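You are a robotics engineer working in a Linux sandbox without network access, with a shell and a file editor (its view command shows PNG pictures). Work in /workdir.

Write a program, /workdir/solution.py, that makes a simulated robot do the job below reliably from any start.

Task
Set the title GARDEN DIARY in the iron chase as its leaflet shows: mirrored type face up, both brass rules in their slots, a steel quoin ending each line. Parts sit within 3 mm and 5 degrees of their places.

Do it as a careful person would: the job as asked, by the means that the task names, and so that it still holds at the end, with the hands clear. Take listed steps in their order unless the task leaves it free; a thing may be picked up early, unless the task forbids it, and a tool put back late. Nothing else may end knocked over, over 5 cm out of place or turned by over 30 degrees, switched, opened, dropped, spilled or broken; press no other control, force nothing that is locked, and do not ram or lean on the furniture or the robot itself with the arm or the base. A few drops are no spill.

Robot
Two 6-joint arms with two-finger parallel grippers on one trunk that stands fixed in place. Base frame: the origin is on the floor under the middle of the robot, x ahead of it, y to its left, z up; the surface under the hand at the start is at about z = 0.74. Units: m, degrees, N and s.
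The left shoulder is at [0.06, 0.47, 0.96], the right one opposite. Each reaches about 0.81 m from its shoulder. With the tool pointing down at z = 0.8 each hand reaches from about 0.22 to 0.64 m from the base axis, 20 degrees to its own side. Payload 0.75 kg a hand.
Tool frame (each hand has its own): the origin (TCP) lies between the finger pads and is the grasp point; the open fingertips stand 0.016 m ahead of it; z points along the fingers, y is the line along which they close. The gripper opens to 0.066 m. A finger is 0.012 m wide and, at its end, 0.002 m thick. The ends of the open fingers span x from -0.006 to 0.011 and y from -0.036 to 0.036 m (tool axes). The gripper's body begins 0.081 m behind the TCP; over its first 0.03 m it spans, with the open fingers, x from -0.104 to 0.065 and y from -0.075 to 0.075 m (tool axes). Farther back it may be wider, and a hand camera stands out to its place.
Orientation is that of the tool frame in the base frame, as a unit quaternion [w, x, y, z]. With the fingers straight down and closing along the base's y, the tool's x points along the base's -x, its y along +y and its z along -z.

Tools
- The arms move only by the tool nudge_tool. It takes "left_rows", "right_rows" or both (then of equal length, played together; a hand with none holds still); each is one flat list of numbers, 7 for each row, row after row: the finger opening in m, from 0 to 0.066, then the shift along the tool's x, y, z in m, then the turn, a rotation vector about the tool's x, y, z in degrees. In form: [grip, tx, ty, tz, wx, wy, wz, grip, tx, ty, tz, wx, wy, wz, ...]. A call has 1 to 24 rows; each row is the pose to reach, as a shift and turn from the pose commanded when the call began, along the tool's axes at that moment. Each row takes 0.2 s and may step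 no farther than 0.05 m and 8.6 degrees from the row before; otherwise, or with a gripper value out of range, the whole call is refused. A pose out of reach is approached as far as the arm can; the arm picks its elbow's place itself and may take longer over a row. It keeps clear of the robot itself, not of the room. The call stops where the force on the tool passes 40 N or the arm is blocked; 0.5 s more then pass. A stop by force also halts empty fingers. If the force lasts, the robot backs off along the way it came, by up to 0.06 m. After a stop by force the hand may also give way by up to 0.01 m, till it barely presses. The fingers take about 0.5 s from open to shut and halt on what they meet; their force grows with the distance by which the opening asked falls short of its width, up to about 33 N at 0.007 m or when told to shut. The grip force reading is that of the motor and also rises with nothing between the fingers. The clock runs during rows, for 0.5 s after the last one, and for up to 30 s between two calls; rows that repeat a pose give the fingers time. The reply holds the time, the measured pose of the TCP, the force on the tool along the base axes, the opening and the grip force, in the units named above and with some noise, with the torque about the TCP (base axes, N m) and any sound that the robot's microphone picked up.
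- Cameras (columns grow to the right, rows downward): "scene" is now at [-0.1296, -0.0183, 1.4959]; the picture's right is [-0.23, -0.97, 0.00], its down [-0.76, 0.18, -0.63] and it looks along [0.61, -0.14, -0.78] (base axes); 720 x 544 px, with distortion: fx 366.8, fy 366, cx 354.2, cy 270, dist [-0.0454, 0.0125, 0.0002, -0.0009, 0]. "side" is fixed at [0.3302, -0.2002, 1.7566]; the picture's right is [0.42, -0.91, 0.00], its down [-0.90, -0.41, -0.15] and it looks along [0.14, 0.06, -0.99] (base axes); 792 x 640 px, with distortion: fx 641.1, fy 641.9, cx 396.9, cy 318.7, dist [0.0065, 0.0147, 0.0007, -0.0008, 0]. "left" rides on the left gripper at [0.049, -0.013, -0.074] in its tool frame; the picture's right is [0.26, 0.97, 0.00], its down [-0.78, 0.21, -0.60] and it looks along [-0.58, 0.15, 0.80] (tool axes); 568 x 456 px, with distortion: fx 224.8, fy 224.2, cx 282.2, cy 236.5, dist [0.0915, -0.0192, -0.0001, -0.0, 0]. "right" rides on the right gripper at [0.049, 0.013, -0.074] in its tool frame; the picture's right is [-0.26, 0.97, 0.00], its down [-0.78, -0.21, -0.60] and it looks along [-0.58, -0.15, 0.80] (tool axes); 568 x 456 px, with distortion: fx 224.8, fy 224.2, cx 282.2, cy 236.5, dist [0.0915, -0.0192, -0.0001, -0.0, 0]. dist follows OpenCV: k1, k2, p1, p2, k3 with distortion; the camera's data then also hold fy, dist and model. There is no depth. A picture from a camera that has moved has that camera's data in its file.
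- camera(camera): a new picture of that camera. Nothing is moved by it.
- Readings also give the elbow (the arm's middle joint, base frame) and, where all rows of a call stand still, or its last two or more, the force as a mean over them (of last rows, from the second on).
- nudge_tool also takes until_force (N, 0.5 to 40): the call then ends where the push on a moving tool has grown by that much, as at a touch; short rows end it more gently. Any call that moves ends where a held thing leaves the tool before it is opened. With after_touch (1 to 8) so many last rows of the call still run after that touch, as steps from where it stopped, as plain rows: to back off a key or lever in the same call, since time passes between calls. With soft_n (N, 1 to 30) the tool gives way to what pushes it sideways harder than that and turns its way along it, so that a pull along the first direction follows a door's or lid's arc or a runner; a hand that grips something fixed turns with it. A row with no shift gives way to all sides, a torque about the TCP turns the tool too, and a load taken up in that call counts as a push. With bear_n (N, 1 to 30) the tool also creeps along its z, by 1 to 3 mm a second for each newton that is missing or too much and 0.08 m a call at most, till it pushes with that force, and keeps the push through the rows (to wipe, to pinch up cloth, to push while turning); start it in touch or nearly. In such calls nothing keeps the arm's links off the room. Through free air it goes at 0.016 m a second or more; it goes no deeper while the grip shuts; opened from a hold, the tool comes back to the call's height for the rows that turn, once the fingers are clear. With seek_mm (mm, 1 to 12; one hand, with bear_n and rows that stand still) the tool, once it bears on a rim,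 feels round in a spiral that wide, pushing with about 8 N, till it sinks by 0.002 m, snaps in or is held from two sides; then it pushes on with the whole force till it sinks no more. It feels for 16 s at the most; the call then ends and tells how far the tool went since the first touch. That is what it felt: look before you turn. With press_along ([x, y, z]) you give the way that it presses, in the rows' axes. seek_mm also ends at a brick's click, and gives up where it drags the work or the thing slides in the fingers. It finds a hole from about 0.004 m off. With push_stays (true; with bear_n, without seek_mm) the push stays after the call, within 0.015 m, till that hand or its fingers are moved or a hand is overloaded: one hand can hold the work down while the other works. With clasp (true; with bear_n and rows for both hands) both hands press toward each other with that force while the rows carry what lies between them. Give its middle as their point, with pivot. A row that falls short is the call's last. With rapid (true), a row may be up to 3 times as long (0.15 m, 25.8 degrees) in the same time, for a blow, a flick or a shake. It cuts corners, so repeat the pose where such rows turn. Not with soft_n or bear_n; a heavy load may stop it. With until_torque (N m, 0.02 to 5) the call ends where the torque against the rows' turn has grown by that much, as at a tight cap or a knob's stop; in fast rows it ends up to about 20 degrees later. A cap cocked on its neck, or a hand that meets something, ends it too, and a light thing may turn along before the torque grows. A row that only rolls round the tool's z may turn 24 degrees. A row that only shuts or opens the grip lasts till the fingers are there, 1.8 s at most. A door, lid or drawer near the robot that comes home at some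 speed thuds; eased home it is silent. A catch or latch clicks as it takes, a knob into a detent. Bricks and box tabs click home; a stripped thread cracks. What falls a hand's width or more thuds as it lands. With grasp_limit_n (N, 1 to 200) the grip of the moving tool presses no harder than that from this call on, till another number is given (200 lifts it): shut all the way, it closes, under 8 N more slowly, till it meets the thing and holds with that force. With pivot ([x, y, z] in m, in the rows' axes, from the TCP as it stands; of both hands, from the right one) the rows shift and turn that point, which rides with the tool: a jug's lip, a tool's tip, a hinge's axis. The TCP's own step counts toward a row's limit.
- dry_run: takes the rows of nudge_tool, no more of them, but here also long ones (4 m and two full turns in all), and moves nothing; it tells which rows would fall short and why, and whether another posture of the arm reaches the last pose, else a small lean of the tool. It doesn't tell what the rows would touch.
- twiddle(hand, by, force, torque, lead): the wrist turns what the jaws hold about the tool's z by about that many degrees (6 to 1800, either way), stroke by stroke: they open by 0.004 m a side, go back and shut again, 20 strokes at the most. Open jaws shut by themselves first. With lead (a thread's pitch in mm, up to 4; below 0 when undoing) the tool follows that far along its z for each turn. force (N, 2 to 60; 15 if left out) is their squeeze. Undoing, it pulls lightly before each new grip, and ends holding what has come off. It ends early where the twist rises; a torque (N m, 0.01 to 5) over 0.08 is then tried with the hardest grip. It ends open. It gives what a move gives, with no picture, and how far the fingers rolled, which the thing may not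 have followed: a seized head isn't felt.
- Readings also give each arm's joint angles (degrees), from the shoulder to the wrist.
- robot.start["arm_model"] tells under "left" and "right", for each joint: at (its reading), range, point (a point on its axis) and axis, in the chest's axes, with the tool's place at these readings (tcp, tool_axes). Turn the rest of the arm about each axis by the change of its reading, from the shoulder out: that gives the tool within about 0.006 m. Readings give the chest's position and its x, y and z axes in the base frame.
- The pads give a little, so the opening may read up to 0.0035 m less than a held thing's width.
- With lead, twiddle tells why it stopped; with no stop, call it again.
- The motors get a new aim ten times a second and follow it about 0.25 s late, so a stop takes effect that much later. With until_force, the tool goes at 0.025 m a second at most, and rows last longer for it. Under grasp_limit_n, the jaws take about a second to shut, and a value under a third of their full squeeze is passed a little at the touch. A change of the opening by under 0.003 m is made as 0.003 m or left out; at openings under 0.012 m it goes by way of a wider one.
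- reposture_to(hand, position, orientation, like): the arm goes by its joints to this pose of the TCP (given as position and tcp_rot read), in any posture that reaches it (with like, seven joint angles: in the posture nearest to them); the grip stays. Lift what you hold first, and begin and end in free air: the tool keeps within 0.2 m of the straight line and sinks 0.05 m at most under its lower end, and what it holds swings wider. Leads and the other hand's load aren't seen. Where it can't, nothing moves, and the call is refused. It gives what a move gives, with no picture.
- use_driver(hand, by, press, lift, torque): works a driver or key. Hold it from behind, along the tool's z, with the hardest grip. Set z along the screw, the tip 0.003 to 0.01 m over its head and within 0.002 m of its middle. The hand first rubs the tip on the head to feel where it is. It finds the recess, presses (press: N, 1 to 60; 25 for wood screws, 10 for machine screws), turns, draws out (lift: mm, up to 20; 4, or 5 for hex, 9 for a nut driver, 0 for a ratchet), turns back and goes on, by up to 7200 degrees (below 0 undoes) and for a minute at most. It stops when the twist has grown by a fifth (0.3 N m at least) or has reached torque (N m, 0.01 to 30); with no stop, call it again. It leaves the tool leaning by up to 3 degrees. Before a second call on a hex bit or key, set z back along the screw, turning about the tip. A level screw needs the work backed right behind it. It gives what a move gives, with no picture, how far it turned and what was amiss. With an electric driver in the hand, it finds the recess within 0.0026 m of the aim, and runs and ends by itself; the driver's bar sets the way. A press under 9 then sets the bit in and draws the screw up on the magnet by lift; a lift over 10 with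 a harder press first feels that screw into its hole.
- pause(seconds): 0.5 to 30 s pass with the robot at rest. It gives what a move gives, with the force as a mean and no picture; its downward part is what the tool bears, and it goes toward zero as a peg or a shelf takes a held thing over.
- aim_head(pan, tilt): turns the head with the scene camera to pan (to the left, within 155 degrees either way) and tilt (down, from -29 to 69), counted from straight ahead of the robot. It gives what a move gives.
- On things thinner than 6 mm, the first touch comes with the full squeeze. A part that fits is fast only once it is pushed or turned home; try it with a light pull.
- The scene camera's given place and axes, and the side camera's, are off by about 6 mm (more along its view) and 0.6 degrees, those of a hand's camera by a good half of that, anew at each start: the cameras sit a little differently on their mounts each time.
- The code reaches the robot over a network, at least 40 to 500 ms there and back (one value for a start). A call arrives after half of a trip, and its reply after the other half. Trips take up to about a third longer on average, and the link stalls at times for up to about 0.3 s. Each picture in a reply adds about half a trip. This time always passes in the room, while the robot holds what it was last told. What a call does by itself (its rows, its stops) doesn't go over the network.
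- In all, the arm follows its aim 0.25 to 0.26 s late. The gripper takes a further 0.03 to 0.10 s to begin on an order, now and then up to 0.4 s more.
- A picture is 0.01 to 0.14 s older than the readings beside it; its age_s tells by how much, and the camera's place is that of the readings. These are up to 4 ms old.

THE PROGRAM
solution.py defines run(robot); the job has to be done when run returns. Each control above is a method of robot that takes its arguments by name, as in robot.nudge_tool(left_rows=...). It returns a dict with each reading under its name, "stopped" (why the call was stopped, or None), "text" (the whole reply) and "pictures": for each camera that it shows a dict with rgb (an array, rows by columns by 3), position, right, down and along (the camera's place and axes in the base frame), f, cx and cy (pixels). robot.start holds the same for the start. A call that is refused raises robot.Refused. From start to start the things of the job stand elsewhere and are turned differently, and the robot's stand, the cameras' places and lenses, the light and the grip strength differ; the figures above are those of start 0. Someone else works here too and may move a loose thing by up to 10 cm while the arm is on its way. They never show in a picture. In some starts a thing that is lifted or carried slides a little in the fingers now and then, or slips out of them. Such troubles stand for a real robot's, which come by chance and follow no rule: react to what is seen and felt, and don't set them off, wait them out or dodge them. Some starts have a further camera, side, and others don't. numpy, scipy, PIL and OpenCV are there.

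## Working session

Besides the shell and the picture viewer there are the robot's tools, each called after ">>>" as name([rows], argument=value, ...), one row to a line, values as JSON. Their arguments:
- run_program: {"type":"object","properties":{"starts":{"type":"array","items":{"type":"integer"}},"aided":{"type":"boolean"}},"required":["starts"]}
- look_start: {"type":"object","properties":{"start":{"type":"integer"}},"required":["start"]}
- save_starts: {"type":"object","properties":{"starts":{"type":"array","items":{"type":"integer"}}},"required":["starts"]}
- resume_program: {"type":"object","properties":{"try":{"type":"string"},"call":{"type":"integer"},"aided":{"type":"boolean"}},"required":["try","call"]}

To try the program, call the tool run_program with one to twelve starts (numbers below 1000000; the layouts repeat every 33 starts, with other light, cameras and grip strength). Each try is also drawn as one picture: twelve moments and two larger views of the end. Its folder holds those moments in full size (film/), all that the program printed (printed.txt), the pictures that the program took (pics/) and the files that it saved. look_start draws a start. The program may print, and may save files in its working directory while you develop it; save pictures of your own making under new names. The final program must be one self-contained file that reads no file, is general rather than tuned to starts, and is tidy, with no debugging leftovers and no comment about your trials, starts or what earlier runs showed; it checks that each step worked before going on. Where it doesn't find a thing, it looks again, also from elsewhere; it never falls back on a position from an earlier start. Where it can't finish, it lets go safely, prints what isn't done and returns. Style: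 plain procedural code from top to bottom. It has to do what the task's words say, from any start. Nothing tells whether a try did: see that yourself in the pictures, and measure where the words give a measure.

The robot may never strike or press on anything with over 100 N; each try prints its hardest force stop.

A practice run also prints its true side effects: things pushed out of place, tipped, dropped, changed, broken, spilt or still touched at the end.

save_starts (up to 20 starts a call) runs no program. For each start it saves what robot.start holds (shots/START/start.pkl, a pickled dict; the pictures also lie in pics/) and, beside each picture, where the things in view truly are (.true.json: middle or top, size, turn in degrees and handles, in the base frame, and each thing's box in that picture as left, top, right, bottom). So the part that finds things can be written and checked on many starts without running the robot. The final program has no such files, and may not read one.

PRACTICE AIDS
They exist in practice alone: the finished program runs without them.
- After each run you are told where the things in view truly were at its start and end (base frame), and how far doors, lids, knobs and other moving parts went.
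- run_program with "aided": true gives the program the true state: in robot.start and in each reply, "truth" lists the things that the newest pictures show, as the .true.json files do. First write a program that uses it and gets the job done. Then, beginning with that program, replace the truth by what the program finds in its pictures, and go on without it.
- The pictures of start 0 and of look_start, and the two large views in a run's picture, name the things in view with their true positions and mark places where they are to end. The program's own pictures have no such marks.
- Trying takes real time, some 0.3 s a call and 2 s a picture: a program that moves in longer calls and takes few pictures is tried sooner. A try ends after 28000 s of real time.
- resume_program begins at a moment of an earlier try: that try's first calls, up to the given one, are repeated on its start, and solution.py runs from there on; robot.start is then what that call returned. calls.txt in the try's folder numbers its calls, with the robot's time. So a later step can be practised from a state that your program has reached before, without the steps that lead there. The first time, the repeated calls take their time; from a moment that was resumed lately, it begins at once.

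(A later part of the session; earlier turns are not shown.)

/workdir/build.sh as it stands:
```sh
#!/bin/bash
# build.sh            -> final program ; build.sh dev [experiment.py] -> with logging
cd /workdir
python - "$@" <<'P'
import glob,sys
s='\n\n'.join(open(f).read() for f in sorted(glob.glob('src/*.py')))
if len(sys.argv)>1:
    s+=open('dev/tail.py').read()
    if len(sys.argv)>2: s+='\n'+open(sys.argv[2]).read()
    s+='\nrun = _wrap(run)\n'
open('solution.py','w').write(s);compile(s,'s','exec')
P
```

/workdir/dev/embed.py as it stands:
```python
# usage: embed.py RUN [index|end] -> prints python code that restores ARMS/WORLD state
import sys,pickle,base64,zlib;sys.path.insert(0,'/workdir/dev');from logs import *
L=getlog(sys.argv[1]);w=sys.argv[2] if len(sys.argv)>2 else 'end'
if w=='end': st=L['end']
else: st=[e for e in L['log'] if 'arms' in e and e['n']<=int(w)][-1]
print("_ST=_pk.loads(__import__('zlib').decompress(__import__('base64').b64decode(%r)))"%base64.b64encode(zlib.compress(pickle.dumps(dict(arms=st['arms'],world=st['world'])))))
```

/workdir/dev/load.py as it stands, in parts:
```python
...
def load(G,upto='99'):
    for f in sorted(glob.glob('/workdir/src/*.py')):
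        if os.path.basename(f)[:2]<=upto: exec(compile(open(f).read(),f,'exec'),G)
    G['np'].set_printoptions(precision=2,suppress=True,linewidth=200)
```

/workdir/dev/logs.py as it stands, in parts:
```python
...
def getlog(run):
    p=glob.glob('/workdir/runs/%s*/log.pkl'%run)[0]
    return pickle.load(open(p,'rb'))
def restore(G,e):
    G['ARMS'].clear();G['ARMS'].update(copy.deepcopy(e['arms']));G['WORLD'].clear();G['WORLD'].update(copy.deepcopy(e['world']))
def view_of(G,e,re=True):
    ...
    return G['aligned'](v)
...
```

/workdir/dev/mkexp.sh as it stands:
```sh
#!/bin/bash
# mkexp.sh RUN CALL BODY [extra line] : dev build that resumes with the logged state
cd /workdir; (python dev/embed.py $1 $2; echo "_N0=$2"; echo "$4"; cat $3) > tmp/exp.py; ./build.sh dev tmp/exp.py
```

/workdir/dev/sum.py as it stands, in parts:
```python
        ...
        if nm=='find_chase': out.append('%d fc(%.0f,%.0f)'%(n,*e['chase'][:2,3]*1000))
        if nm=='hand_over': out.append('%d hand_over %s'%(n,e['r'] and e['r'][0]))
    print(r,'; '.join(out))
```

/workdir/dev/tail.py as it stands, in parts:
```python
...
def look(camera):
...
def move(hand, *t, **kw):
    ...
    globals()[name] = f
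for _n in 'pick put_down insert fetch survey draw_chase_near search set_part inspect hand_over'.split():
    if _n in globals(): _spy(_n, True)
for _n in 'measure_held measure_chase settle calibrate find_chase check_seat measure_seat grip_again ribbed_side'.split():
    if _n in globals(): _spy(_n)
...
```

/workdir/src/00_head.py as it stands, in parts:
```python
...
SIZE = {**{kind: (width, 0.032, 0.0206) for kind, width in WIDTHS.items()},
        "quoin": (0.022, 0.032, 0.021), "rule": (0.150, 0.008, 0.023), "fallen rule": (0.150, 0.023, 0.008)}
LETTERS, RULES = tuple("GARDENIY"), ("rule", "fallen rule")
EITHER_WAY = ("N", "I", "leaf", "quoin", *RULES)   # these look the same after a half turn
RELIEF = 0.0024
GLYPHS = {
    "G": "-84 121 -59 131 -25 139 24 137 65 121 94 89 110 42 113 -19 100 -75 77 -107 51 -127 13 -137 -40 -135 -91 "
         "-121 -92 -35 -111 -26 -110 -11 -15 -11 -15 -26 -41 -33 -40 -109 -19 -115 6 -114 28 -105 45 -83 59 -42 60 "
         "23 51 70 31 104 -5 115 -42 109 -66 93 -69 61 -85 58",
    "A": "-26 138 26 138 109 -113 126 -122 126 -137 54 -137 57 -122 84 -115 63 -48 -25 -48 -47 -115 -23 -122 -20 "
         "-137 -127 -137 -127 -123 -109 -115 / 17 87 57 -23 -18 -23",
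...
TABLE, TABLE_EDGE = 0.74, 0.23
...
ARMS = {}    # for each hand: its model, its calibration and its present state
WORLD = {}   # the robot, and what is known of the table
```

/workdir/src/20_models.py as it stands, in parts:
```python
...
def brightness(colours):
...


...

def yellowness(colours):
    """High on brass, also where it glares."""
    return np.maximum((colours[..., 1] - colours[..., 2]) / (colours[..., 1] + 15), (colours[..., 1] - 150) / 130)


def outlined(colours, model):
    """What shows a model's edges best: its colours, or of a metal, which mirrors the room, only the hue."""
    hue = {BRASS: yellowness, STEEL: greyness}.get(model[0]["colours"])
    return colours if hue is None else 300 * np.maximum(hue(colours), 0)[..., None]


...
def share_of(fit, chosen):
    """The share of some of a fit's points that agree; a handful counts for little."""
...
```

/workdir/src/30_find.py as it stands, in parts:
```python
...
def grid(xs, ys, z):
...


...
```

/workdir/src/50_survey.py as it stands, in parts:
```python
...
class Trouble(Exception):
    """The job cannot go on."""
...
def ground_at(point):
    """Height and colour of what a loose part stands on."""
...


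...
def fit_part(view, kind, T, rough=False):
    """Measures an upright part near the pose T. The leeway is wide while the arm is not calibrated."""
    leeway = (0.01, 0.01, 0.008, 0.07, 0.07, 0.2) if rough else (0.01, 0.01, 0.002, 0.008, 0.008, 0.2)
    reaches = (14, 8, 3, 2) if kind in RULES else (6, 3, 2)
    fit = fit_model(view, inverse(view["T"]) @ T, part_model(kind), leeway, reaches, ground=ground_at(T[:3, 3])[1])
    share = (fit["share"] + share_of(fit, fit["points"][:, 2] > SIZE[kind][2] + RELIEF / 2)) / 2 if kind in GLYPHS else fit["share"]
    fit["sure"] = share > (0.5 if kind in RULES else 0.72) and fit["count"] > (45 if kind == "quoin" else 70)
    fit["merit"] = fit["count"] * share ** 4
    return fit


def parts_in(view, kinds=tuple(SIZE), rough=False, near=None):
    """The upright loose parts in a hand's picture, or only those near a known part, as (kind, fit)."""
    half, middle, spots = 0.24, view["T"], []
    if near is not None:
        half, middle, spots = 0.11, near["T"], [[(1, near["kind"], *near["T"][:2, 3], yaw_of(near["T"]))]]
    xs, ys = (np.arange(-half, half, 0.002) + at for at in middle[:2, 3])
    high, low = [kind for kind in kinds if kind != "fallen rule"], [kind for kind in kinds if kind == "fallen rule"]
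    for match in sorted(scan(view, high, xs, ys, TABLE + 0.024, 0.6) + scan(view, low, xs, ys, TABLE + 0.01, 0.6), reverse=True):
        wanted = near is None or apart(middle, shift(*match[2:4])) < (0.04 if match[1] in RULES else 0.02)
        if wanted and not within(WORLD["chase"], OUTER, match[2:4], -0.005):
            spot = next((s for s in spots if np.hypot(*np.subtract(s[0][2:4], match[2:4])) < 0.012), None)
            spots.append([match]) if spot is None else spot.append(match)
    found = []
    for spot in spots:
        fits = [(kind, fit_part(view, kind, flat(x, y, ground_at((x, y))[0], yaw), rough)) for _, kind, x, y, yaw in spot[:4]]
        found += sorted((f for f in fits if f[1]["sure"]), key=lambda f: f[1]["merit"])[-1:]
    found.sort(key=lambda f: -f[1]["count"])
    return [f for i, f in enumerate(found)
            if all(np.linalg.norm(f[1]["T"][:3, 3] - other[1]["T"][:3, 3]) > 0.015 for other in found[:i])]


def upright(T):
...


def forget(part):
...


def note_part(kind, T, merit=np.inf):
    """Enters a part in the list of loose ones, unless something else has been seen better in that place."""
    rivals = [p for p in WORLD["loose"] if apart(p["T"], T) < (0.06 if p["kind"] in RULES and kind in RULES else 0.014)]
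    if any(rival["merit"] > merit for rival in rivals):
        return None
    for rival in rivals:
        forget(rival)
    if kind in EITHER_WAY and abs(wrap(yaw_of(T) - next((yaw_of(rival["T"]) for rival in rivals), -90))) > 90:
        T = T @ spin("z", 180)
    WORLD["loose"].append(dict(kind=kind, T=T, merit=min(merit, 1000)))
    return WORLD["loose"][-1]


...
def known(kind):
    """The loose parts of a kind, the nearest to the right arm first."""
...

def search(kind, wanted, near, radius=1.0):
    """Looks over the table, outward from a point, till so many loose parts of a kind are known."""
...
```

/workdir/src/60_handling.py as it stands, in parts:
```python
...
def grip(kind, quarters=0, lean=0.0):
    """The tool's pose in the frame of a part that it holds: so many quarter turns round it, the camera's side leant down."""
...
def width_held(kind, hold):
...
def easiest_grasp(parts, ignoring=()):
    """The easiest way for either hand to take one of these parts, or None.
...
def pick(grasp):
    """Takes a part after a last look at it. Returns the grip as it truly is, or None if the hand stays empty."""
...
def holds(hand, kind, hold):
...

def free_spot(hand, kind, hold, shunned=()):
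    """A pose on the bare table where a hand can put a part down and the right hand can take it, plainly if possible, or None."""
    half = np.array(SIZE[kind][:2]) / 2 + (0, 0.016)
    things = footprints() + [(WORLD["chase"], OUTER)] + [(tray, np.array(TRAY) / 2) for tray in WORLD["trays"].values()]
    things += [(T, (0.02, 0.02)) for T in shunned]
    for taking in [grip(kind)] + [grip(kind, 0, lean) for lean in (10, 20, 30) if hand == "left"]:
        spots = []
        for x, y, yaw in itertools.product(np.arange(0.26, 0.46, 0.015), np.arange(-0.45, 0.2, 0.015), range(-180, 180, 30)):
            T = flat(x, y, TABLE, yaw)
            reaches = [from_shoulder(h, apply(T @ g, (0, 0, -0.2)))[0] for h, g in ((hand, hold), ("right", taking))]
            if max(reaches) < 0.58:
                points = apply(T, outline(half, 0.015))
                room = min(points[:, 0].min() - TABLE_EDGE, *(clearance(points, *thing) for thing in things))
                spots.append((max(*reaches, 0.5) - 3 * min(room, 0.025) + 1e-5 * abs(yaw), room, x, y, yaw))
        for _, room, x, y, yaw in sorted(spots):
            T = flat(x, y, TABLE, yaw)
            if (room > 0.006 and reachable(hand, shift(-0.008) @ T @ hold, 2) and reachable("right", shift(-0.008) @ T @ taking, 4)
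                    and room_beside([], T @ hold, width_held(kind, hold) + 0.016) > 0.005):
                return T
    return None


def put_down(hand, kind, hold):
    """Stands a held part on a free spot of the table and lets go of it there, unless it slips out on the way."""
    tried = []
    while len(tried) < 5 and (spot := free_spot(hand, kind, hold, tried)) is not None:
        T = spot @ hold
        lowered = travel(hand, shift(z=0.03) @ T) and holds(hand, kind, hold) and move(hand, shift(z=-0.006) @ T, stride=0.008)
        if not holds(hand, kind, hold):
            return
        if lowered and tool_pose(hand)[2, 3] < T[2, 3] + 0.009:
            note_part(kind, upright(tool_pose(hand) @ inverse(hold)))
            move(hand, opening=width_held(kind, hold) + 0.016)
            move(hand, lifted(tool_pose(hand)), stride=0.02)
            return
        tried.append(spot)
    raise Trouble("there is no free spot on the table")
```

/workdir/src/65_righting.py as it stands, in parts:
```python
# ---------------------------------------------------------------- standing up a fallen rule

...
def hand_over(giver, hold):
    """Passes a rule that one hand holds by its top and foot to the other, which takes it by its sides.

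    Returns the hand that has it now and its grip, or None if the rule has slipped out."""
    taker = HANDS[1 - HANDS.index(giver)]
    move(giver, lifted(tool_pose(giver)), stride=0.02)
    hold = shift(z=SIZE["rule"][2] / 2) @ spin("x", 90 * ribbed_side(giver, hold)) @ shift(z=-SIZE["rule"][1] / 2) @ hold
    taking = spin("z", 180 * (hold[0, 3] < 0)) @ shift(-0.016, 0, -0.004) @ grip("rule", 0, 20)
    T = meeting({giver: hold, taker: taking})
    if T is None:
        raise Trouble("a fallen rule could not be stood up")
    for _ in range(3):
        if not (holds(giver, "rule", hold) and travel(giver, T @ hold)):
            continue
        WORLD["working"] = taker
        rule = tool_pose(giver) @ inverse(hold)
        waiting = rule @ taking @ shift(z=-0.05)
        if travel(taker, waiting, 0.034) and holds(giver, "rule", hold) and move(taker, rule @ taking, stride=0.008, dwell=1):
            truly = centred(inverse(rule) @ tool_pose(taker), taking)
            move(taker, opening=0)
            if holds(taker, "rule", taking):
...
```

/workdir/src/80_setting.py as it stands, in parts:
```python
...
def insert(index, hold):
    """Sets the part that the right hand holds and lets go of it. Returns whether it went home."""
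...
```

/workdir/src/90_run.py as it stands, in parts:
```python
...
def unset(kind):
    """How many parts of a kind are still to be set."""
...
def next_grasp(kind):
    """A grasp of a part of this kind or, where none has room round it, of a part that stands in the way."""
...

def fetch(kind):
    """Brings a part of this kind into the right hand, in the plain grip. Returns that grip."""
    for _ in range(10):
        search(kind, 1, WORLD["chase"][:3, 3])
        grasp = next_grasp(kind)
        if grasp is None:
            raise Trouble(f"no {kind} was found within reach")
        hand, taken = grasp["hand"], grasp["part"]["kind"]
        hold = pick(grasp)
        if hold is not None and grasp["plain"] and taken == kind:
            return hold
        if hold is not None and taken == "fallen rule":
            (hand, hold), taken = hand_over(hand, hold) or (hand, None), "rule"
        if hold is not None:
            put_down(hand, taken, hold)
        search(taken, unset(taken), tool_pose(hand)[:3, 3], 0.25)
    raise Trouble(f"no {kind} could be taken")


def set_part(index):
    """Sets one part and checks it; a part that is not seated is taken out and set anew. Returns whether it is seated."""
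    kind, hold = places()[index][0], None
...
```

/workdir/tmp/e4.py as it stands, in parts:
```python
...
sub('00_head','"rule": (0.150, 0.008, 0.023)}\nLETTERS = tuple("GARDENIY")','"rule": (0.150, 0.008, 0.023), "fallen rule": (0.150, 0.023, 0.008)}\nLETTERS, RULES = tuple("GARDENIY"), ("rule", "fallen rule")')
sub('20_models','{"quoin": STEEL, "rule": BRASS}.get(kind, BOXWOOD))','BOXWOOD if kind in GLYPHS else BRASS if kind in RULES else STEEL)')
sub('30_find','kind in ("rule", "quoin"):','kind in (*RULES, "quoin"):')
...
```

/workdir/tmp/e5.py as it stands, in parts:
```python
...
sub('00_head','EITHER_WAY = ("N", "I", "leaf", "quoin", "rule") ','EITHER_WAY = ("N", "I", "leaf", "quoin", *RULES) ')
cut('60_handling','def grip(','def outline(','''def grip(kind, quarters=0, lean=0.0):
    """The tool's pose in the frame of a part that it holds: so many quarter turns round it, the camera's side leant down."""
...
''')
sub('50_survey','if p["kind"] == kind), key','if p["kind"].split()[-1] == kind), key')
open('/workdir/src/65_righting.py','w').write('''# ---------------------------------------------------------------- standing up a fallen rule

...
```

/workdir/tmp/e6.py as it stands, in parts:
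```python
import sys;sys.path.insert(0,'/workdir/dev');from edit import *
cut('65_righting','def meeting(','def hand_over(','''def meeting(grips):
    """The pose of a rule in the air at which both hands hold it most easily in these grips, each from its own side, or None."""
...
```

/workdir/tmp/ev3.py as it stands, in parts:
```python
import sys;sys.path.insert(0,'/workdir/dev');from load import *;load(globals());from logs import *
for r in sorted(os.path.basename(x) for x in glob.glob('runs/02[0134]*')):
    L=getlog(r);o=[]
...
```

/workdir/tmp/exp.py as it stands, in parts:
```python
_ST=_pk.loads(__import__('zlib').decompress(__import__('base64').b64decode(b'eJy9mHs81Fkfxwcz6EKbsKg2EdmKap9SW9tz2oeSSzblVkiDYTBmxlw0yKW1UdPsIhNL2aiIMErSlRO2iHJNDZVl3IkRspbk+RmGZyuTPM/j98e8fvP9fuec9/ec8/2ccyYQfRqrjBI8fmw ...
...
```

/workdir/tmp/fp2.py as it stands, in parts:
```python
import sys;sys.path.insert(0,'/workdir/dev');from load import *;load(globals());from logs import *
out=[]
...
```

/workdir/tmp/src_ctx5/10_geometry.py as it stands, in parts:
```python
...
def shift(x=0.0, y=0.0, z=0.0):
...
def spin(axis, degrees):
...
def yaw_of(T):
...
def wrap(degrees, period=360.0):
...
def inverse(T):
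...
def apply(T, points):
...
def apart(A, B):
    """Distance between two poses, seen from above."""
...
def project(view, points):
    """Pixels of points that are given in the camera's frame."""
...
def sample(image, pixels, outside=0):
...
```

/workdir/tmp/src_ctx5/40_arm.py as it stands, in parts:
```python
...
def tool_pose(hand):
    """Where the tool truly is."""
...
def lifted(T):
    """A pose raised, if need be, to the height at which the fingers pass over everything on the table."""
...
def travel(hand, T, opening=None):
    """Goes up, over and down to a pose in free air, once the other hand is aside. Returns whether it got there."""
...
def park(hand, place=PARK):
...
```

```bash
cd /workdir && export OPENBLAS_NUM_THREADS=1 && python - <<'E'
import sys;sys.path.insert(0,'/workdir/dev');from edit import *
cut('20_models','def yellowness(','def outlined(','''def goldenness(colours):
    return (colours[..., 1] - colours[..., 2]) / (colours[..., 1] + 15)


def yellowness(colours):
    """High on brass, also where it glares."""
    return np.maximum(goldenness(colours), (colours[..., 1] - 150) / 130)


''')
cut('50_survey','    share = (fit["share"] + share_of','def parts_in(','''    share, (length, width, height) = fit["share"], SIZE[kind]
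    if kind in GLYPHS:
        share = (share + share_of(fit, fit["points"][:, 2] > height + RELIEF / 2)) / 2
    fit["sure"] = share > (0.5 if kind in RULES else 0.72) and fit["count"] > (45 if kind == "quoin" else 70)
    if kind in RULES:   # a bright grain of the table has a rule's outline, and a rule's side looks like a fallen one
        top = apply(fit["T"], grid(np.linspace(-0.47, 0.47, 29) * length, np.array([-0.3, 0, 0.3]) * width, height))
        fit["sure"] &= np.percentile(goldenness(sample(view["image"], project(view, top))), 90) > 0.5
        fit["sure"] &= kind == "rule" or share_of(fit, np.abs(fit["directions"][:, 0]) < 0.1) > 0.4
    fit["merit"] = fit["count"] * share ** 4
    return fit


''')
sub('50_survey','match[2:4], -0.005):','match[2:4], 0.0):')
cut('90_run','def fetch(','        hand, taken =','''def fetch(kind):
    """Brings a part of this kind into the right hand, in the plain grip. Returns that grip."""
    for attempt in range(10):
        search(kind, 1, WORLD["chase"][:3, 3])
        grasp = next_grasp(kind)
        if grasp is None and (attempt > 3 or not known(kind)):
            raise Trouble(f"no {kind} was found within reach")
        if grasp is None:
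            doubtful = known(kind)[0]
            forget(doubtful)
            search(kind, unset(kind), doubtful["T"][:3, 3], 0.25)
            continue
''')
E
(timeout 570 python tmp/fp2.py 0 &  timeout 570 python tmp/fp2.py 1 ; wait); python - <<'E'
import numpy as np
np.set_printoptions(precision=2,suppress=True,linewidth=160)
A=np.vstack([np.load('/workdir/tmp/fp2_%d.npy'%i) for i in(0,1)])
for k in(0,1):
  for t in(0,1,2):
    B=A[(A[:,2]==k)&(A[:,3]==t)];print('kind',k,['false','otherkind','true'][t],len(B))
print(A[(A[:,3]<2)])
E
cat > tmp/knock_body.py <<'E'
def _knock(part, s):
    for _ in range(3):
        g = easiest_grasp([part]); hand = g['hand']; hold = pick(g)
        here = tool_pose(hand)
        move(hand, shift(z=0.035) @ here); move(hand, shift(z=0.035) @ here @ spin('x', s * 38))
        move(hand, opening=0.05); move(hand, shift(z=0.07) @ here)
        search('rule', unset('rule'), tool_pose(hand)[:3, 3], 0.25)
        print('after knock', [(p['kind'], p['T'][:3, 3].round(3), round(yaw_of(p['T']))) for p in known('rule')])
        part = known('rule')[0]
        if part['kind'] != 'rule': return
def run(robot):
    ARMS.update(_ST['arms']); WORLD.update(_ST['world']); WORLD.update(robot=robot)
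    WORLD['loose'] = [p for p in WORLD['loose'] if ground_at(p['T'][:3, 3])[0] > TABLE]
    for index, s in zip((13, 14), _SIDES):
        _knock(known('rule')[0], s)
        print(index, set_part(index))
    park('right')
E
dev/mkexp.sh 024_start177 348 tmp/knock_body.py "_SIDES=(-1,-1)"
```

```text
kind 0 false 2
kind 0 otherkind 0
kind 0 true 157
kind 1 false 0
kind 1 otherkind 2
kind 1 true 4
[[166.   101.     1.     1.     1.   128.     0.66   0.72   0.67   0.5   -9.85]
 [168.   143.     0.     0.     0.54 129.     0.54   0.64   1.     0.38   0.07]
 [169.    97.     1.     1.     0.98 124.     0.67   0.7    0.66   0.5  -13.36]
 [197.   157.     0.     0.     0.53 125.     0.49   0.64   1.     0.38  -1.23]]
```

>>> resume_program(try="024_start177", call=348)

```text
start 177: the program ran to its end; ended at 1021 s after 134 calls; force stops 0; side effects: none; picture: runs/027_start177/film.png
truly, at the start (base frame, m): iron chase middle [0.579, -0.147, 0.748], turned 160.0 degrees; letter g type middle [0.516, 0.113, 0.756], turned -109.0 degrees; letter a type middle [0.534, -0.342, 0.756], turned -101.0 degrees; letter r type middle [0.569, 0.045, 0.756], turned -111.0 degrees; letter d type middle [0.597, -0.401, 0.756], turned -89.0 degrees; letter e type middle [0.463, 0.182, 0.756], turned -100.0 degrees; letter n type middle [0.462, -0.39, 0.756], turned -96.0 degrees; leaf ornament middle [0.457, -0.444, 0.756], turned -101.0 degrees; letter d type middle [0.437, 0.077, 0.756], turned -104.0 degrees; letter i type middle [0.602, -0.347, 0.756], turned -90.0 degrees; letter a type middle [0.529, 0.166, 0.756], turned -102.0 degrees; letter r type middle [0.525, -0.449, 0.756], turned -96.0 degrees; letter y type middle [0.45, 0.13,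 0.756], turned -104.0 degrees; leaf ornament middle [0.53, -0.395, 0.756], turned -96.0 degrees; brass rule middle [0.543, -0.501, 0.756], turned -5.0 degrees; steel quoin middle [0.503, 0.061, 0.755], turned -108.0 degrees
truly, at the end (base frame, m): iron chase middle [0.42, -0.159, 0.748], turned 157.0 degrees; letter g type middle [0.346, -0.156, 0.758], turned 157.0 degrees; letter a type middle [0.369, -0.166, 0.758], turned 157.0 degrees; letter r type middle [0.439, -0.137, 0.758], turned 157.0 degrees; letter d type middle [0.411, -0.184, 0.758], turned 157.0 degrees; letter e type middle [0.43, -0.192, 0.758], turned 157.0 degrees; letter n type middle [0.451, -0.202, 0.758], turned 157.0 degrees; leaf ornament middle [0.364, -0.104, 0.758], turned 157.0 degrees; letter d type middle [0.382, -0.112, 0.758], turned 157.0 degrees; letter i type middle [0.399, -0.12, 0.758], turned 157.0 degrees; letter a type middle [0.417, -0.128, 0.758], turned 157.0 degrees; letter r type middle [0.391, -0.176, 0.758], turned 157.0 degrees; letter y type middle [0.458, -0.145, 0.758], turned 157.0 degrees; leaf ornament middle [0.477, -0.153, 0.758], turned 157.0 degrees; brass rule middle [0.396, -0.216, 0.758], turned -23.0 degrees; steel quoin middle [0.503, 0.061, 0.755], turned -108.0 degrees
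after knock [('fallen rule', array([ 0.54, -0.47,  0.74]), -1), ('rule', array([0.58, 0.21, 0.74]), -14)]
13 True
after knock [('fallen rule', array([0.54, 0.21, 0.74]), -7)]
14 True
calls 482 pics 24 real 223 cpu 11
```

```bash
cd /workdir && export OPENBLAS_NUM_THREADS=1 && python dev/sum.py 027; python tmp/rb.py 027 | awk '{print $1,$2,$(NF-1),$NF}'; python dev/endv.py 027 024_start166 024_start169 024_start182 024_start190 024_start197
```

```text
027_start177 367 search rule 4v; 386 hand_over left; 424 short; 430 search rule 2v; 449 hand_over right; 466 fc(422,-159)
375 1 0.004 0.205
377 1 0.003 0.270
379 1 0.007 0.356
438 -1 0.258 0.029
440 -1 0.378 0.017
442 -1 0.255 0.067
```

View /workdir/tmp/a.png

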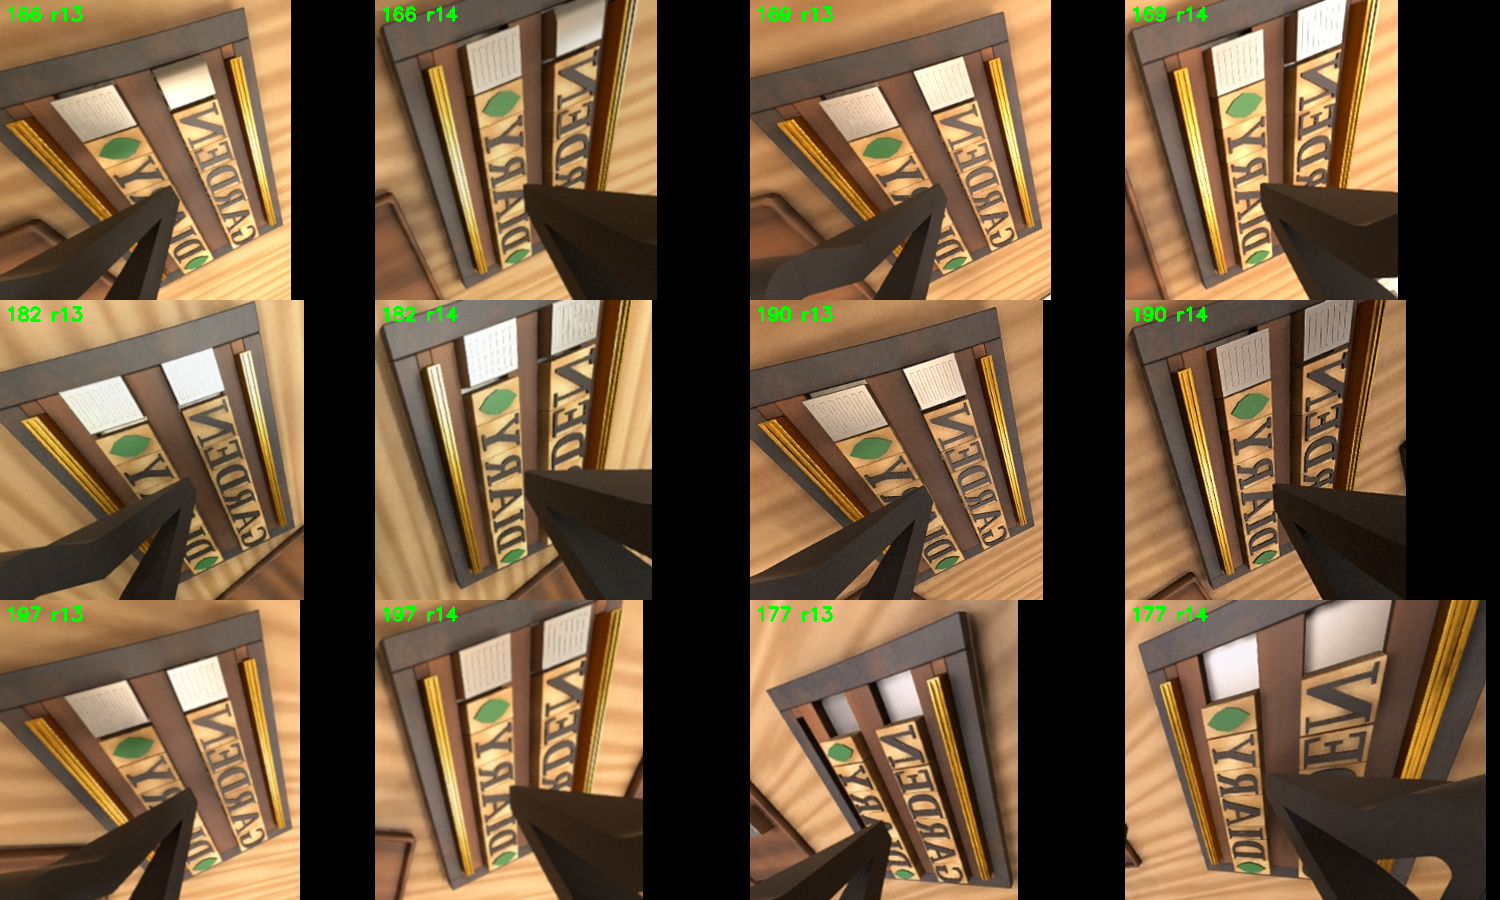

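```bash
cd /workdir && export OPENBLAS_NUM_THREADS=1; cat > tmp/q1.py <<'E'
import sys;sys.path.insert(0,'/workdir/dev');from load import *;load(globals());from logs import *
ims=[];D=[]
for r in sorted(os.path.basename(x) for x in glob.glob('runs/02[0134]*')):
    L=getlog(r)['log'];done=set();idx=None
    for e in L:
        if e['k']=='view': ve=e
        if e['k']=='in' and e['name']=='insert': idx=e['a'][0]
        if e['k']=='out' and e['name']=='measure_held' and e['a'][1]=='quoin' and idx not in done and e['r'] is not None:
            done.add(idx);restore(globals(),ve);v=view_of(globals(),ve);hold=e['r']
            im=sample(v['image'],project(v,apply(inverse(hold@ARMS['right']['mount']),grid(np.arange(-.013,.013,.0002),np.arange(-.018,.018,.0002),.021))))
            D.append((r,idx,im.copy()));im=np.ascontiguousarray(im[:,:,::-1].astype(np.uint8));cv2.putText(im,r[9:],(2,12),0,.45,(0,0,255),1);ims.append(im)
while len(ims)%11: ims.append(ims[0]*0)
cv2.imwrite('tmp/a.png',np.vstack([np.hstack(ims[k:k+11]) for k in range(0,len(ims),11)]));pickle.dump(D,open('tmp/q1.pkl','wb'))
E
python tmp/q1.py
```

```text
(no output)
```

View /workdir/tmp/a.png

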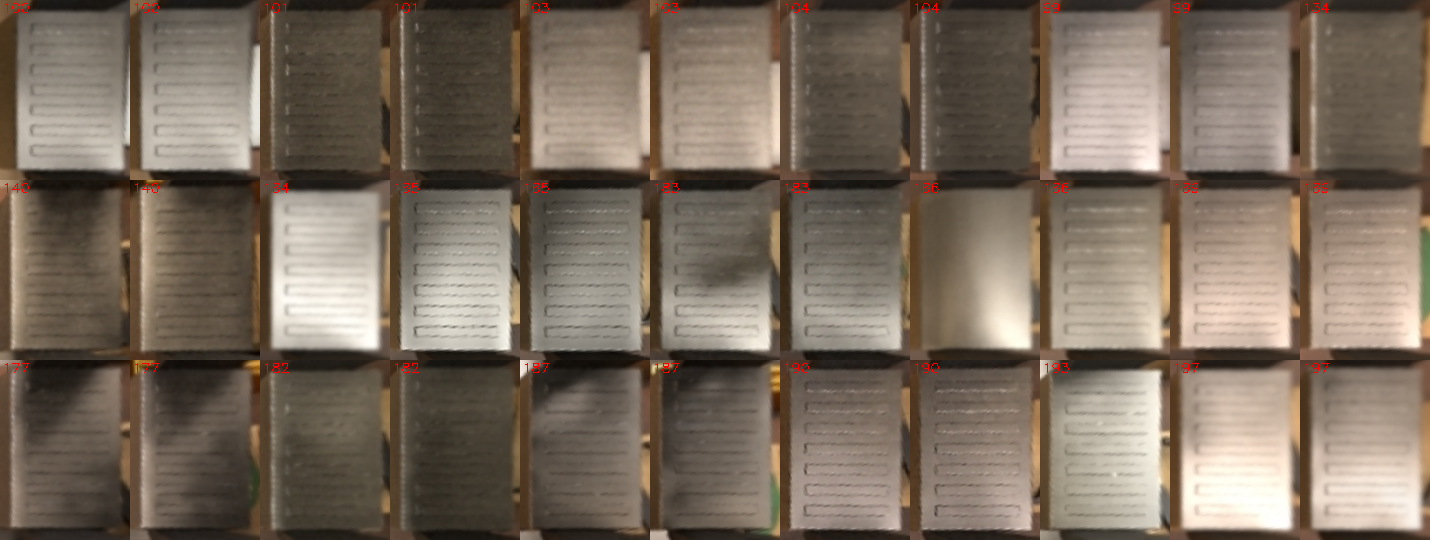

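```bash
cd /workdir && export OPENBLAS_NUM_THREADS=1 && python - <<'E'
import pickle,numpy as np
from scipy.ndimage import gaussian_filter1d as G
np.set_printoptions(precision=1,suppress=True,linewidth=160)
for r,i,im in pickle.load(open('tmp/q1.pkl','rb')):
    a=np.log(im[20:160,35:95].mean(2)+25);a=a-G(a,6,axis=0);a=a[10:-10]
    p=a.mean(1);h1,h2=a[:,:30].mean(1),a[:,30:].mean(1);y=np.arange(len(p))*.2
    amp=[abs((p*np.exp(2j*np.pi*y/T)).mean())*2000 for T in(4,2,4/3,3,1.6)]
    print(r[9:],i,'rms %.1f'%(p.std()*1000),'corr %.2f'%np.corrcoef(h1,h2)[0,1],'shift %.2f'%np.corrcoef(p[20:],p[:-20])[0,1],np.array(amp),end=' | ' if i==15 else '\n')
E
```

```text
100 15 rms 30.1 corr 0.95 shift 0.95 [11.4 36.   2.   3.7  1.7] | 100 16 rms 31.0 corr 0.98 shift 0.91 [16.6 31.8  1.5  7.4  3.5]
101 15 rms 24.1 corr 0.70 shift 0.82 [ 6.6 23.2  5.3  6.4  2.1] | 101 16 rms 24.6 corr 0.77 shift 0.67 [ 3.1 20.7  3.2  5.2  2.3]
103 15 rms 21.0 corr 0.94 shift 0.91 [12.1 23.3  1.2  3.8  0.4] | 103 16 rms 26.0 corr 0.95 shift 0.93 [22.8 21.5  2.7  5.8  1.3]
104 15 rms 19.2 corr 0.71 shift 0.60 [ 7.  17.1  4.6  6.7  0.4] | 104 16 rms 19.5 corr 0.66 shift 0.76 [ 9.4 17.1  4.   5.   1.6]
99 15 rms 26.1 corr 0.96 shift 0.94 [16.  28.6  3.1  4.4  0.6] | 99 16 rms 31.9 corr 0.96 shift 0.95 [28.3 27.7  4.4  5.1  2.6]
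134 15 rms 11.0 corr 0.50 shift 0.71 [ 2.6 12.1  0.3  2.6  1.4] | 140 15 rms 30.3 corr 0.69 shift 0.86 [10.  29.7  9.8  5.2  1.9] | 140 16 rms 34.4 corr 0.88 shift 0.78 [13.  24.8  4.4  7.5  4.3]
164 15 rms 25.3 corr 0.98 shift 0.95 [ 2.1 33.9  3.5  1.   1.3] | 165 15 rms 52.9 corr 0.98 shift 0.89 [18.8 51.8  4.7  4.8  6.4] | 165 16 rms 52.8 corr 0.97 shift 0.83 [27.8 43.1  2.9  6.4  6.9]
183 15 rms 38.1 corr 0.78 shift 0.59 [17.1 32.9  2.6  6.5  1.9] | 183 16 rms 39.8 corr 0.97 shift 0.83 [16.6 38.3  2.4  5.7  5. ]
166 15 rms 2.8 corr 0.34 shift 0.36 [1.6 0.3 0.4 0.4 0.3] | 166 16 rms 35.4 corr 0.97 shift 0.94 [32.8 27.   7.2  6.8  1.1]
169 15 rms 29.5 corr 0.97 shift 0.94 [13.  34.4  2.5  4.9  2.3] | 169 16 rms 31.9 corr 0.96 shift 0.94 [25.4 30.   7.2  6.4  0.5]
177 15 rms 33.0 corr 0.81 shift 0.86 [16.8 32.4  7.8  6.9  1.3] | 177 16 rms 34.0 corr 0.76 shift 0.85 [19.7 34.8  8.   7.7  3.3]
182 15 rms 20.9 corr 0.72 shift 0.76 [ 3.5 22.3  2.1  0.5  2.2] | 182 16 rms 21.3 corr 0.71 shift 0.75 [10.  16.2  1.5  5.8  2.9]
187 15 rms 35.4 corr 0.85 shift 0.86 [15.2 34.2 10.3  6.8  3.3] | 187 16 rms 34.3 corr 0.88 shift 0.82 [ 9.8 31.2  9.5 10.2  5.7]
190 15 rms 47.2 corr 0.95 shift 0.86 [25.  43.6  5.1 10.7  8.1] | 190 16 rms 48.7 corr 0.95 shift 0.88 [32.9 39.6 10.5  7.2  5.8]
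193 15 rms 39.1 corr 0.93 shift 0.93 [18.  41.7 12.8  7.9  2.6] | 197 15 rms 15.9 corr 0.93 shift 0.90 [ 1.4 20.   1.5  1.5  1.2] | 197 16 rms 21.3 corr 0.97 shift 0.90 [ 7.9 23.2  1.2  2.5  1.5]
```

```bash
cd /workdir && export OPENBLAS_NUM_THREADS=1 && python - <<'E'
import sys;sys.path.insert(0,'/workdir/dev');from edit import *
sub('65_righting','standing up a fallen rule','righting a part that has slipped out of the fingers and tumbled')
open('/workdir/src/65_righting.py','a').write('''

def ridged(hold):
    """Whether the quoin in the right hand has its ridged face up; the ridges' edges are 2 mm apart."""
    across = np.arange(-0.012, 0.012, 0.0002)
    face, window = grid(np.arange(-0.006, 0.006, 0.0004), across, SIZE["quoin"][2]), np.hanning(len(across))
    here = shift(z=0.01) @ lifted(tool_pose("right"))
    for lean in (0, 15, -15):
        if not (move("right", here, here @ spin("y", lean)) and holds("right", "quoin", hold)):
            break
        view = look("right")
        light = brightness(sample(view["image"], project(view, apply(inverse(hold @ ARMS["right"]["mount"]), face)))).mean(1)
        if 2 * abs(np.average((light - light.mean()) * np.exp(2j * np.pi * across / 0.002), weights=window)) > 0.005:
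            return True
    return False


def roll_over(hold):
    """Turns the quoin in the right hand onto its next face: takes it anew leant one way and lets go of it leant the other."""
    leant = grip("quoin", 0, 35)
    part = put_down("right", "quoin", hold, [leant])
    if part and pick(dict(hand="right", part=part, hold=leant, T=part["T"] @ leant, opening=SIZE["quoin"][1] + 0.018)) is not None:
        put_down("right", "quoin", grip("quoin", 0, -30))
''')
sub('60_handling','''def free_spot(hand, kind, hold, shunned=()):
    """A pose on the bare table where a hand can put a part down and the right hand can take it, plainly if possible, or None."""''',
'''def free_spot(hand, kind, hold, takings, shunned):
    """A pose on the bare table where a hand can put a part down and the right hand can take it in one of these grips, or None."""''')
sub('60_handling','''    for taking in [grip(kind)] + [grip(kind, 0, lean) for lean in (10, 20, 30) if hand == "left"]:
''','''    for taking in takings:
''')
cut('60_handling','def put_down(','','''def put_down(hand, kind, hold, takings=()):
    """Stands a held part on a free spot of the table and lets go of it there. Returns it, or None if it has slipped out.

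    Unless other grips are named, the right hand is to take it next, as nearly in the plain grip as there is room for."""
    takings = takings or [grip(kind, 0, lean) for lean in (0, 10, 20, 30) if lean == 0 or hand == "left"]
    tried = []
    while holds(hand, kind, hold):
        spot = free_spot(hand, kind, hold, takings, tried) if len(tried) < 5 else None
        if spot is None:
            raise Trouble("there is no free spot on the table")
        tried.append(spot)
        T = spot @ hold
        lowered = travel(hand, shift(z=0.03) @ T) and holds(hand, kind, hold) and move(hand, shift(z=-0.006) @ T, stride=0.008)
        if lowered and holds(hand, kind, hold) and tool_pose(hand)[2, 3] < T[2, 3] + 0.009:
            part = note_part(kind, upright(tool_pose(hand) @ inverse(hold)))
            move(hand, opening=width_held(kind, hold) + 0.016)
            move(hand, lifted(tool_pose(hand)), stride=0.02)
            return part
    return None
''')
sub('50_survey','''    if kind in EITHER_WAY and abs(wrap(yaw_of(T) - next((yaw_of(rival["T"]) for rival in rivals), -90))) > 90:
''','''    usual = yaw_of(rivals[0]["T"]) if rivals else yaw_of(T) if merit == np.inf else -90
    if kind in EITHER_WAY and abs(wrap(yaw_of(T) - usual)) > 90:
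''')
cut('90_run','        if hold is not None and grasp["plain"]','        search(taken, unset(taken)','''        if hold is not None and taken == "fallen rule":
            hand, hold = hand_over(hand, hold)
        taken = taken.split()[-1]
        if hold is not None and grasp["plain"] and grasp["part"]["kind"] == kind:
            if kind != "quoin" or ridged(hold):
                return hold
            roll_over(hold)
        elif hold is not None:
            put_down(hand, taken, hold)
''')
sub('90_run','for attempt in range(10):','for attempt in range(14):')
sub('65_righting','Returns the hand that has it now and its grip, or None if the rule has slipped out.','Returns the hand that had it last and its grip, which is None if the rule has slipped out.')
sub('65_righting','''could not be stood up")
    return None
''','''could not be stood up")
    return giver, None
''')
sub('/workdir/dev/tail.py',"inspect hand_over'","inspect hand_over roll_over'")
sub('/workdir/dev/tail.py',"ribbed_side'","ribbed_side ridged'")
sub('/workdir/dev/sum.py',"        if nm=='hand_over'","        if nm=='roll_over': out.append('%d roll_over'%n)\n        if nm=='hand_over'")
E
cat > tmp/roll_body.py <<'E'
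def run(robot):
    ARMS.update(_ST['arms']); WORLD.update(_ST['world']); WORLD.update(robot=robot)
    for index in (15, 16):
        hold = fetch('quoin')
        if index == 15:
            roll_over(hold)
        else:
            put_down('right', 'quoin', hold)
        print(index, set_part(index))
    park('right')
E
n=$(python dev/tr.py 024_start182 0 999 | grep "> set_part 15" | cut -d' ' -f1); echo $n; dev/mkexp.sh 024_start182 $n tmp/roll_body.py; sed -n '/^def fetch/,/^def set_part/p' src/90_run.py
```

```text
376
def fetch(kind):
    """Brings a part of this kind into the right hand, in the plain grip. Returns that grip."""
    for attempt in range(14):
        search(kind, 1, WORLD["chase"][:3, 3])
        grasp = next_grasp(kind)
        if grasp is None and (attempt > 3 or not known(kind)):
            raise Trouble(f"no {kind} was found within reach")
        if grasp is None:
            doubtful = known(kind)[0]
            forget(doubtful)
            search(kind, unset(kind), doubtful["T"][:3, 3], 0.25)
            continue
        hand, taken = grasp["hand"], grasp["part"]["kind"]
        hold = pick(grasp)
        if hold is not None and taken == "fallen rule":
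            hand, hold = hand_over(hand, hold)
        taken = taken.split()[-1]
        if hold is not None and grasp["plain"] and grasp["part"]["kind"] == kind:
            if kind != "quoin" or ridged(hold):
                return hold
            roll_over(hold)
        elif hold is not None:
            put_down(hand, taken, hold)
        search(taken, unset(taken), tool_pose(hand)[:3, 3], 0.25)
    raise Trouble(f"no {kind} could be taken")


def set_part(index):
```

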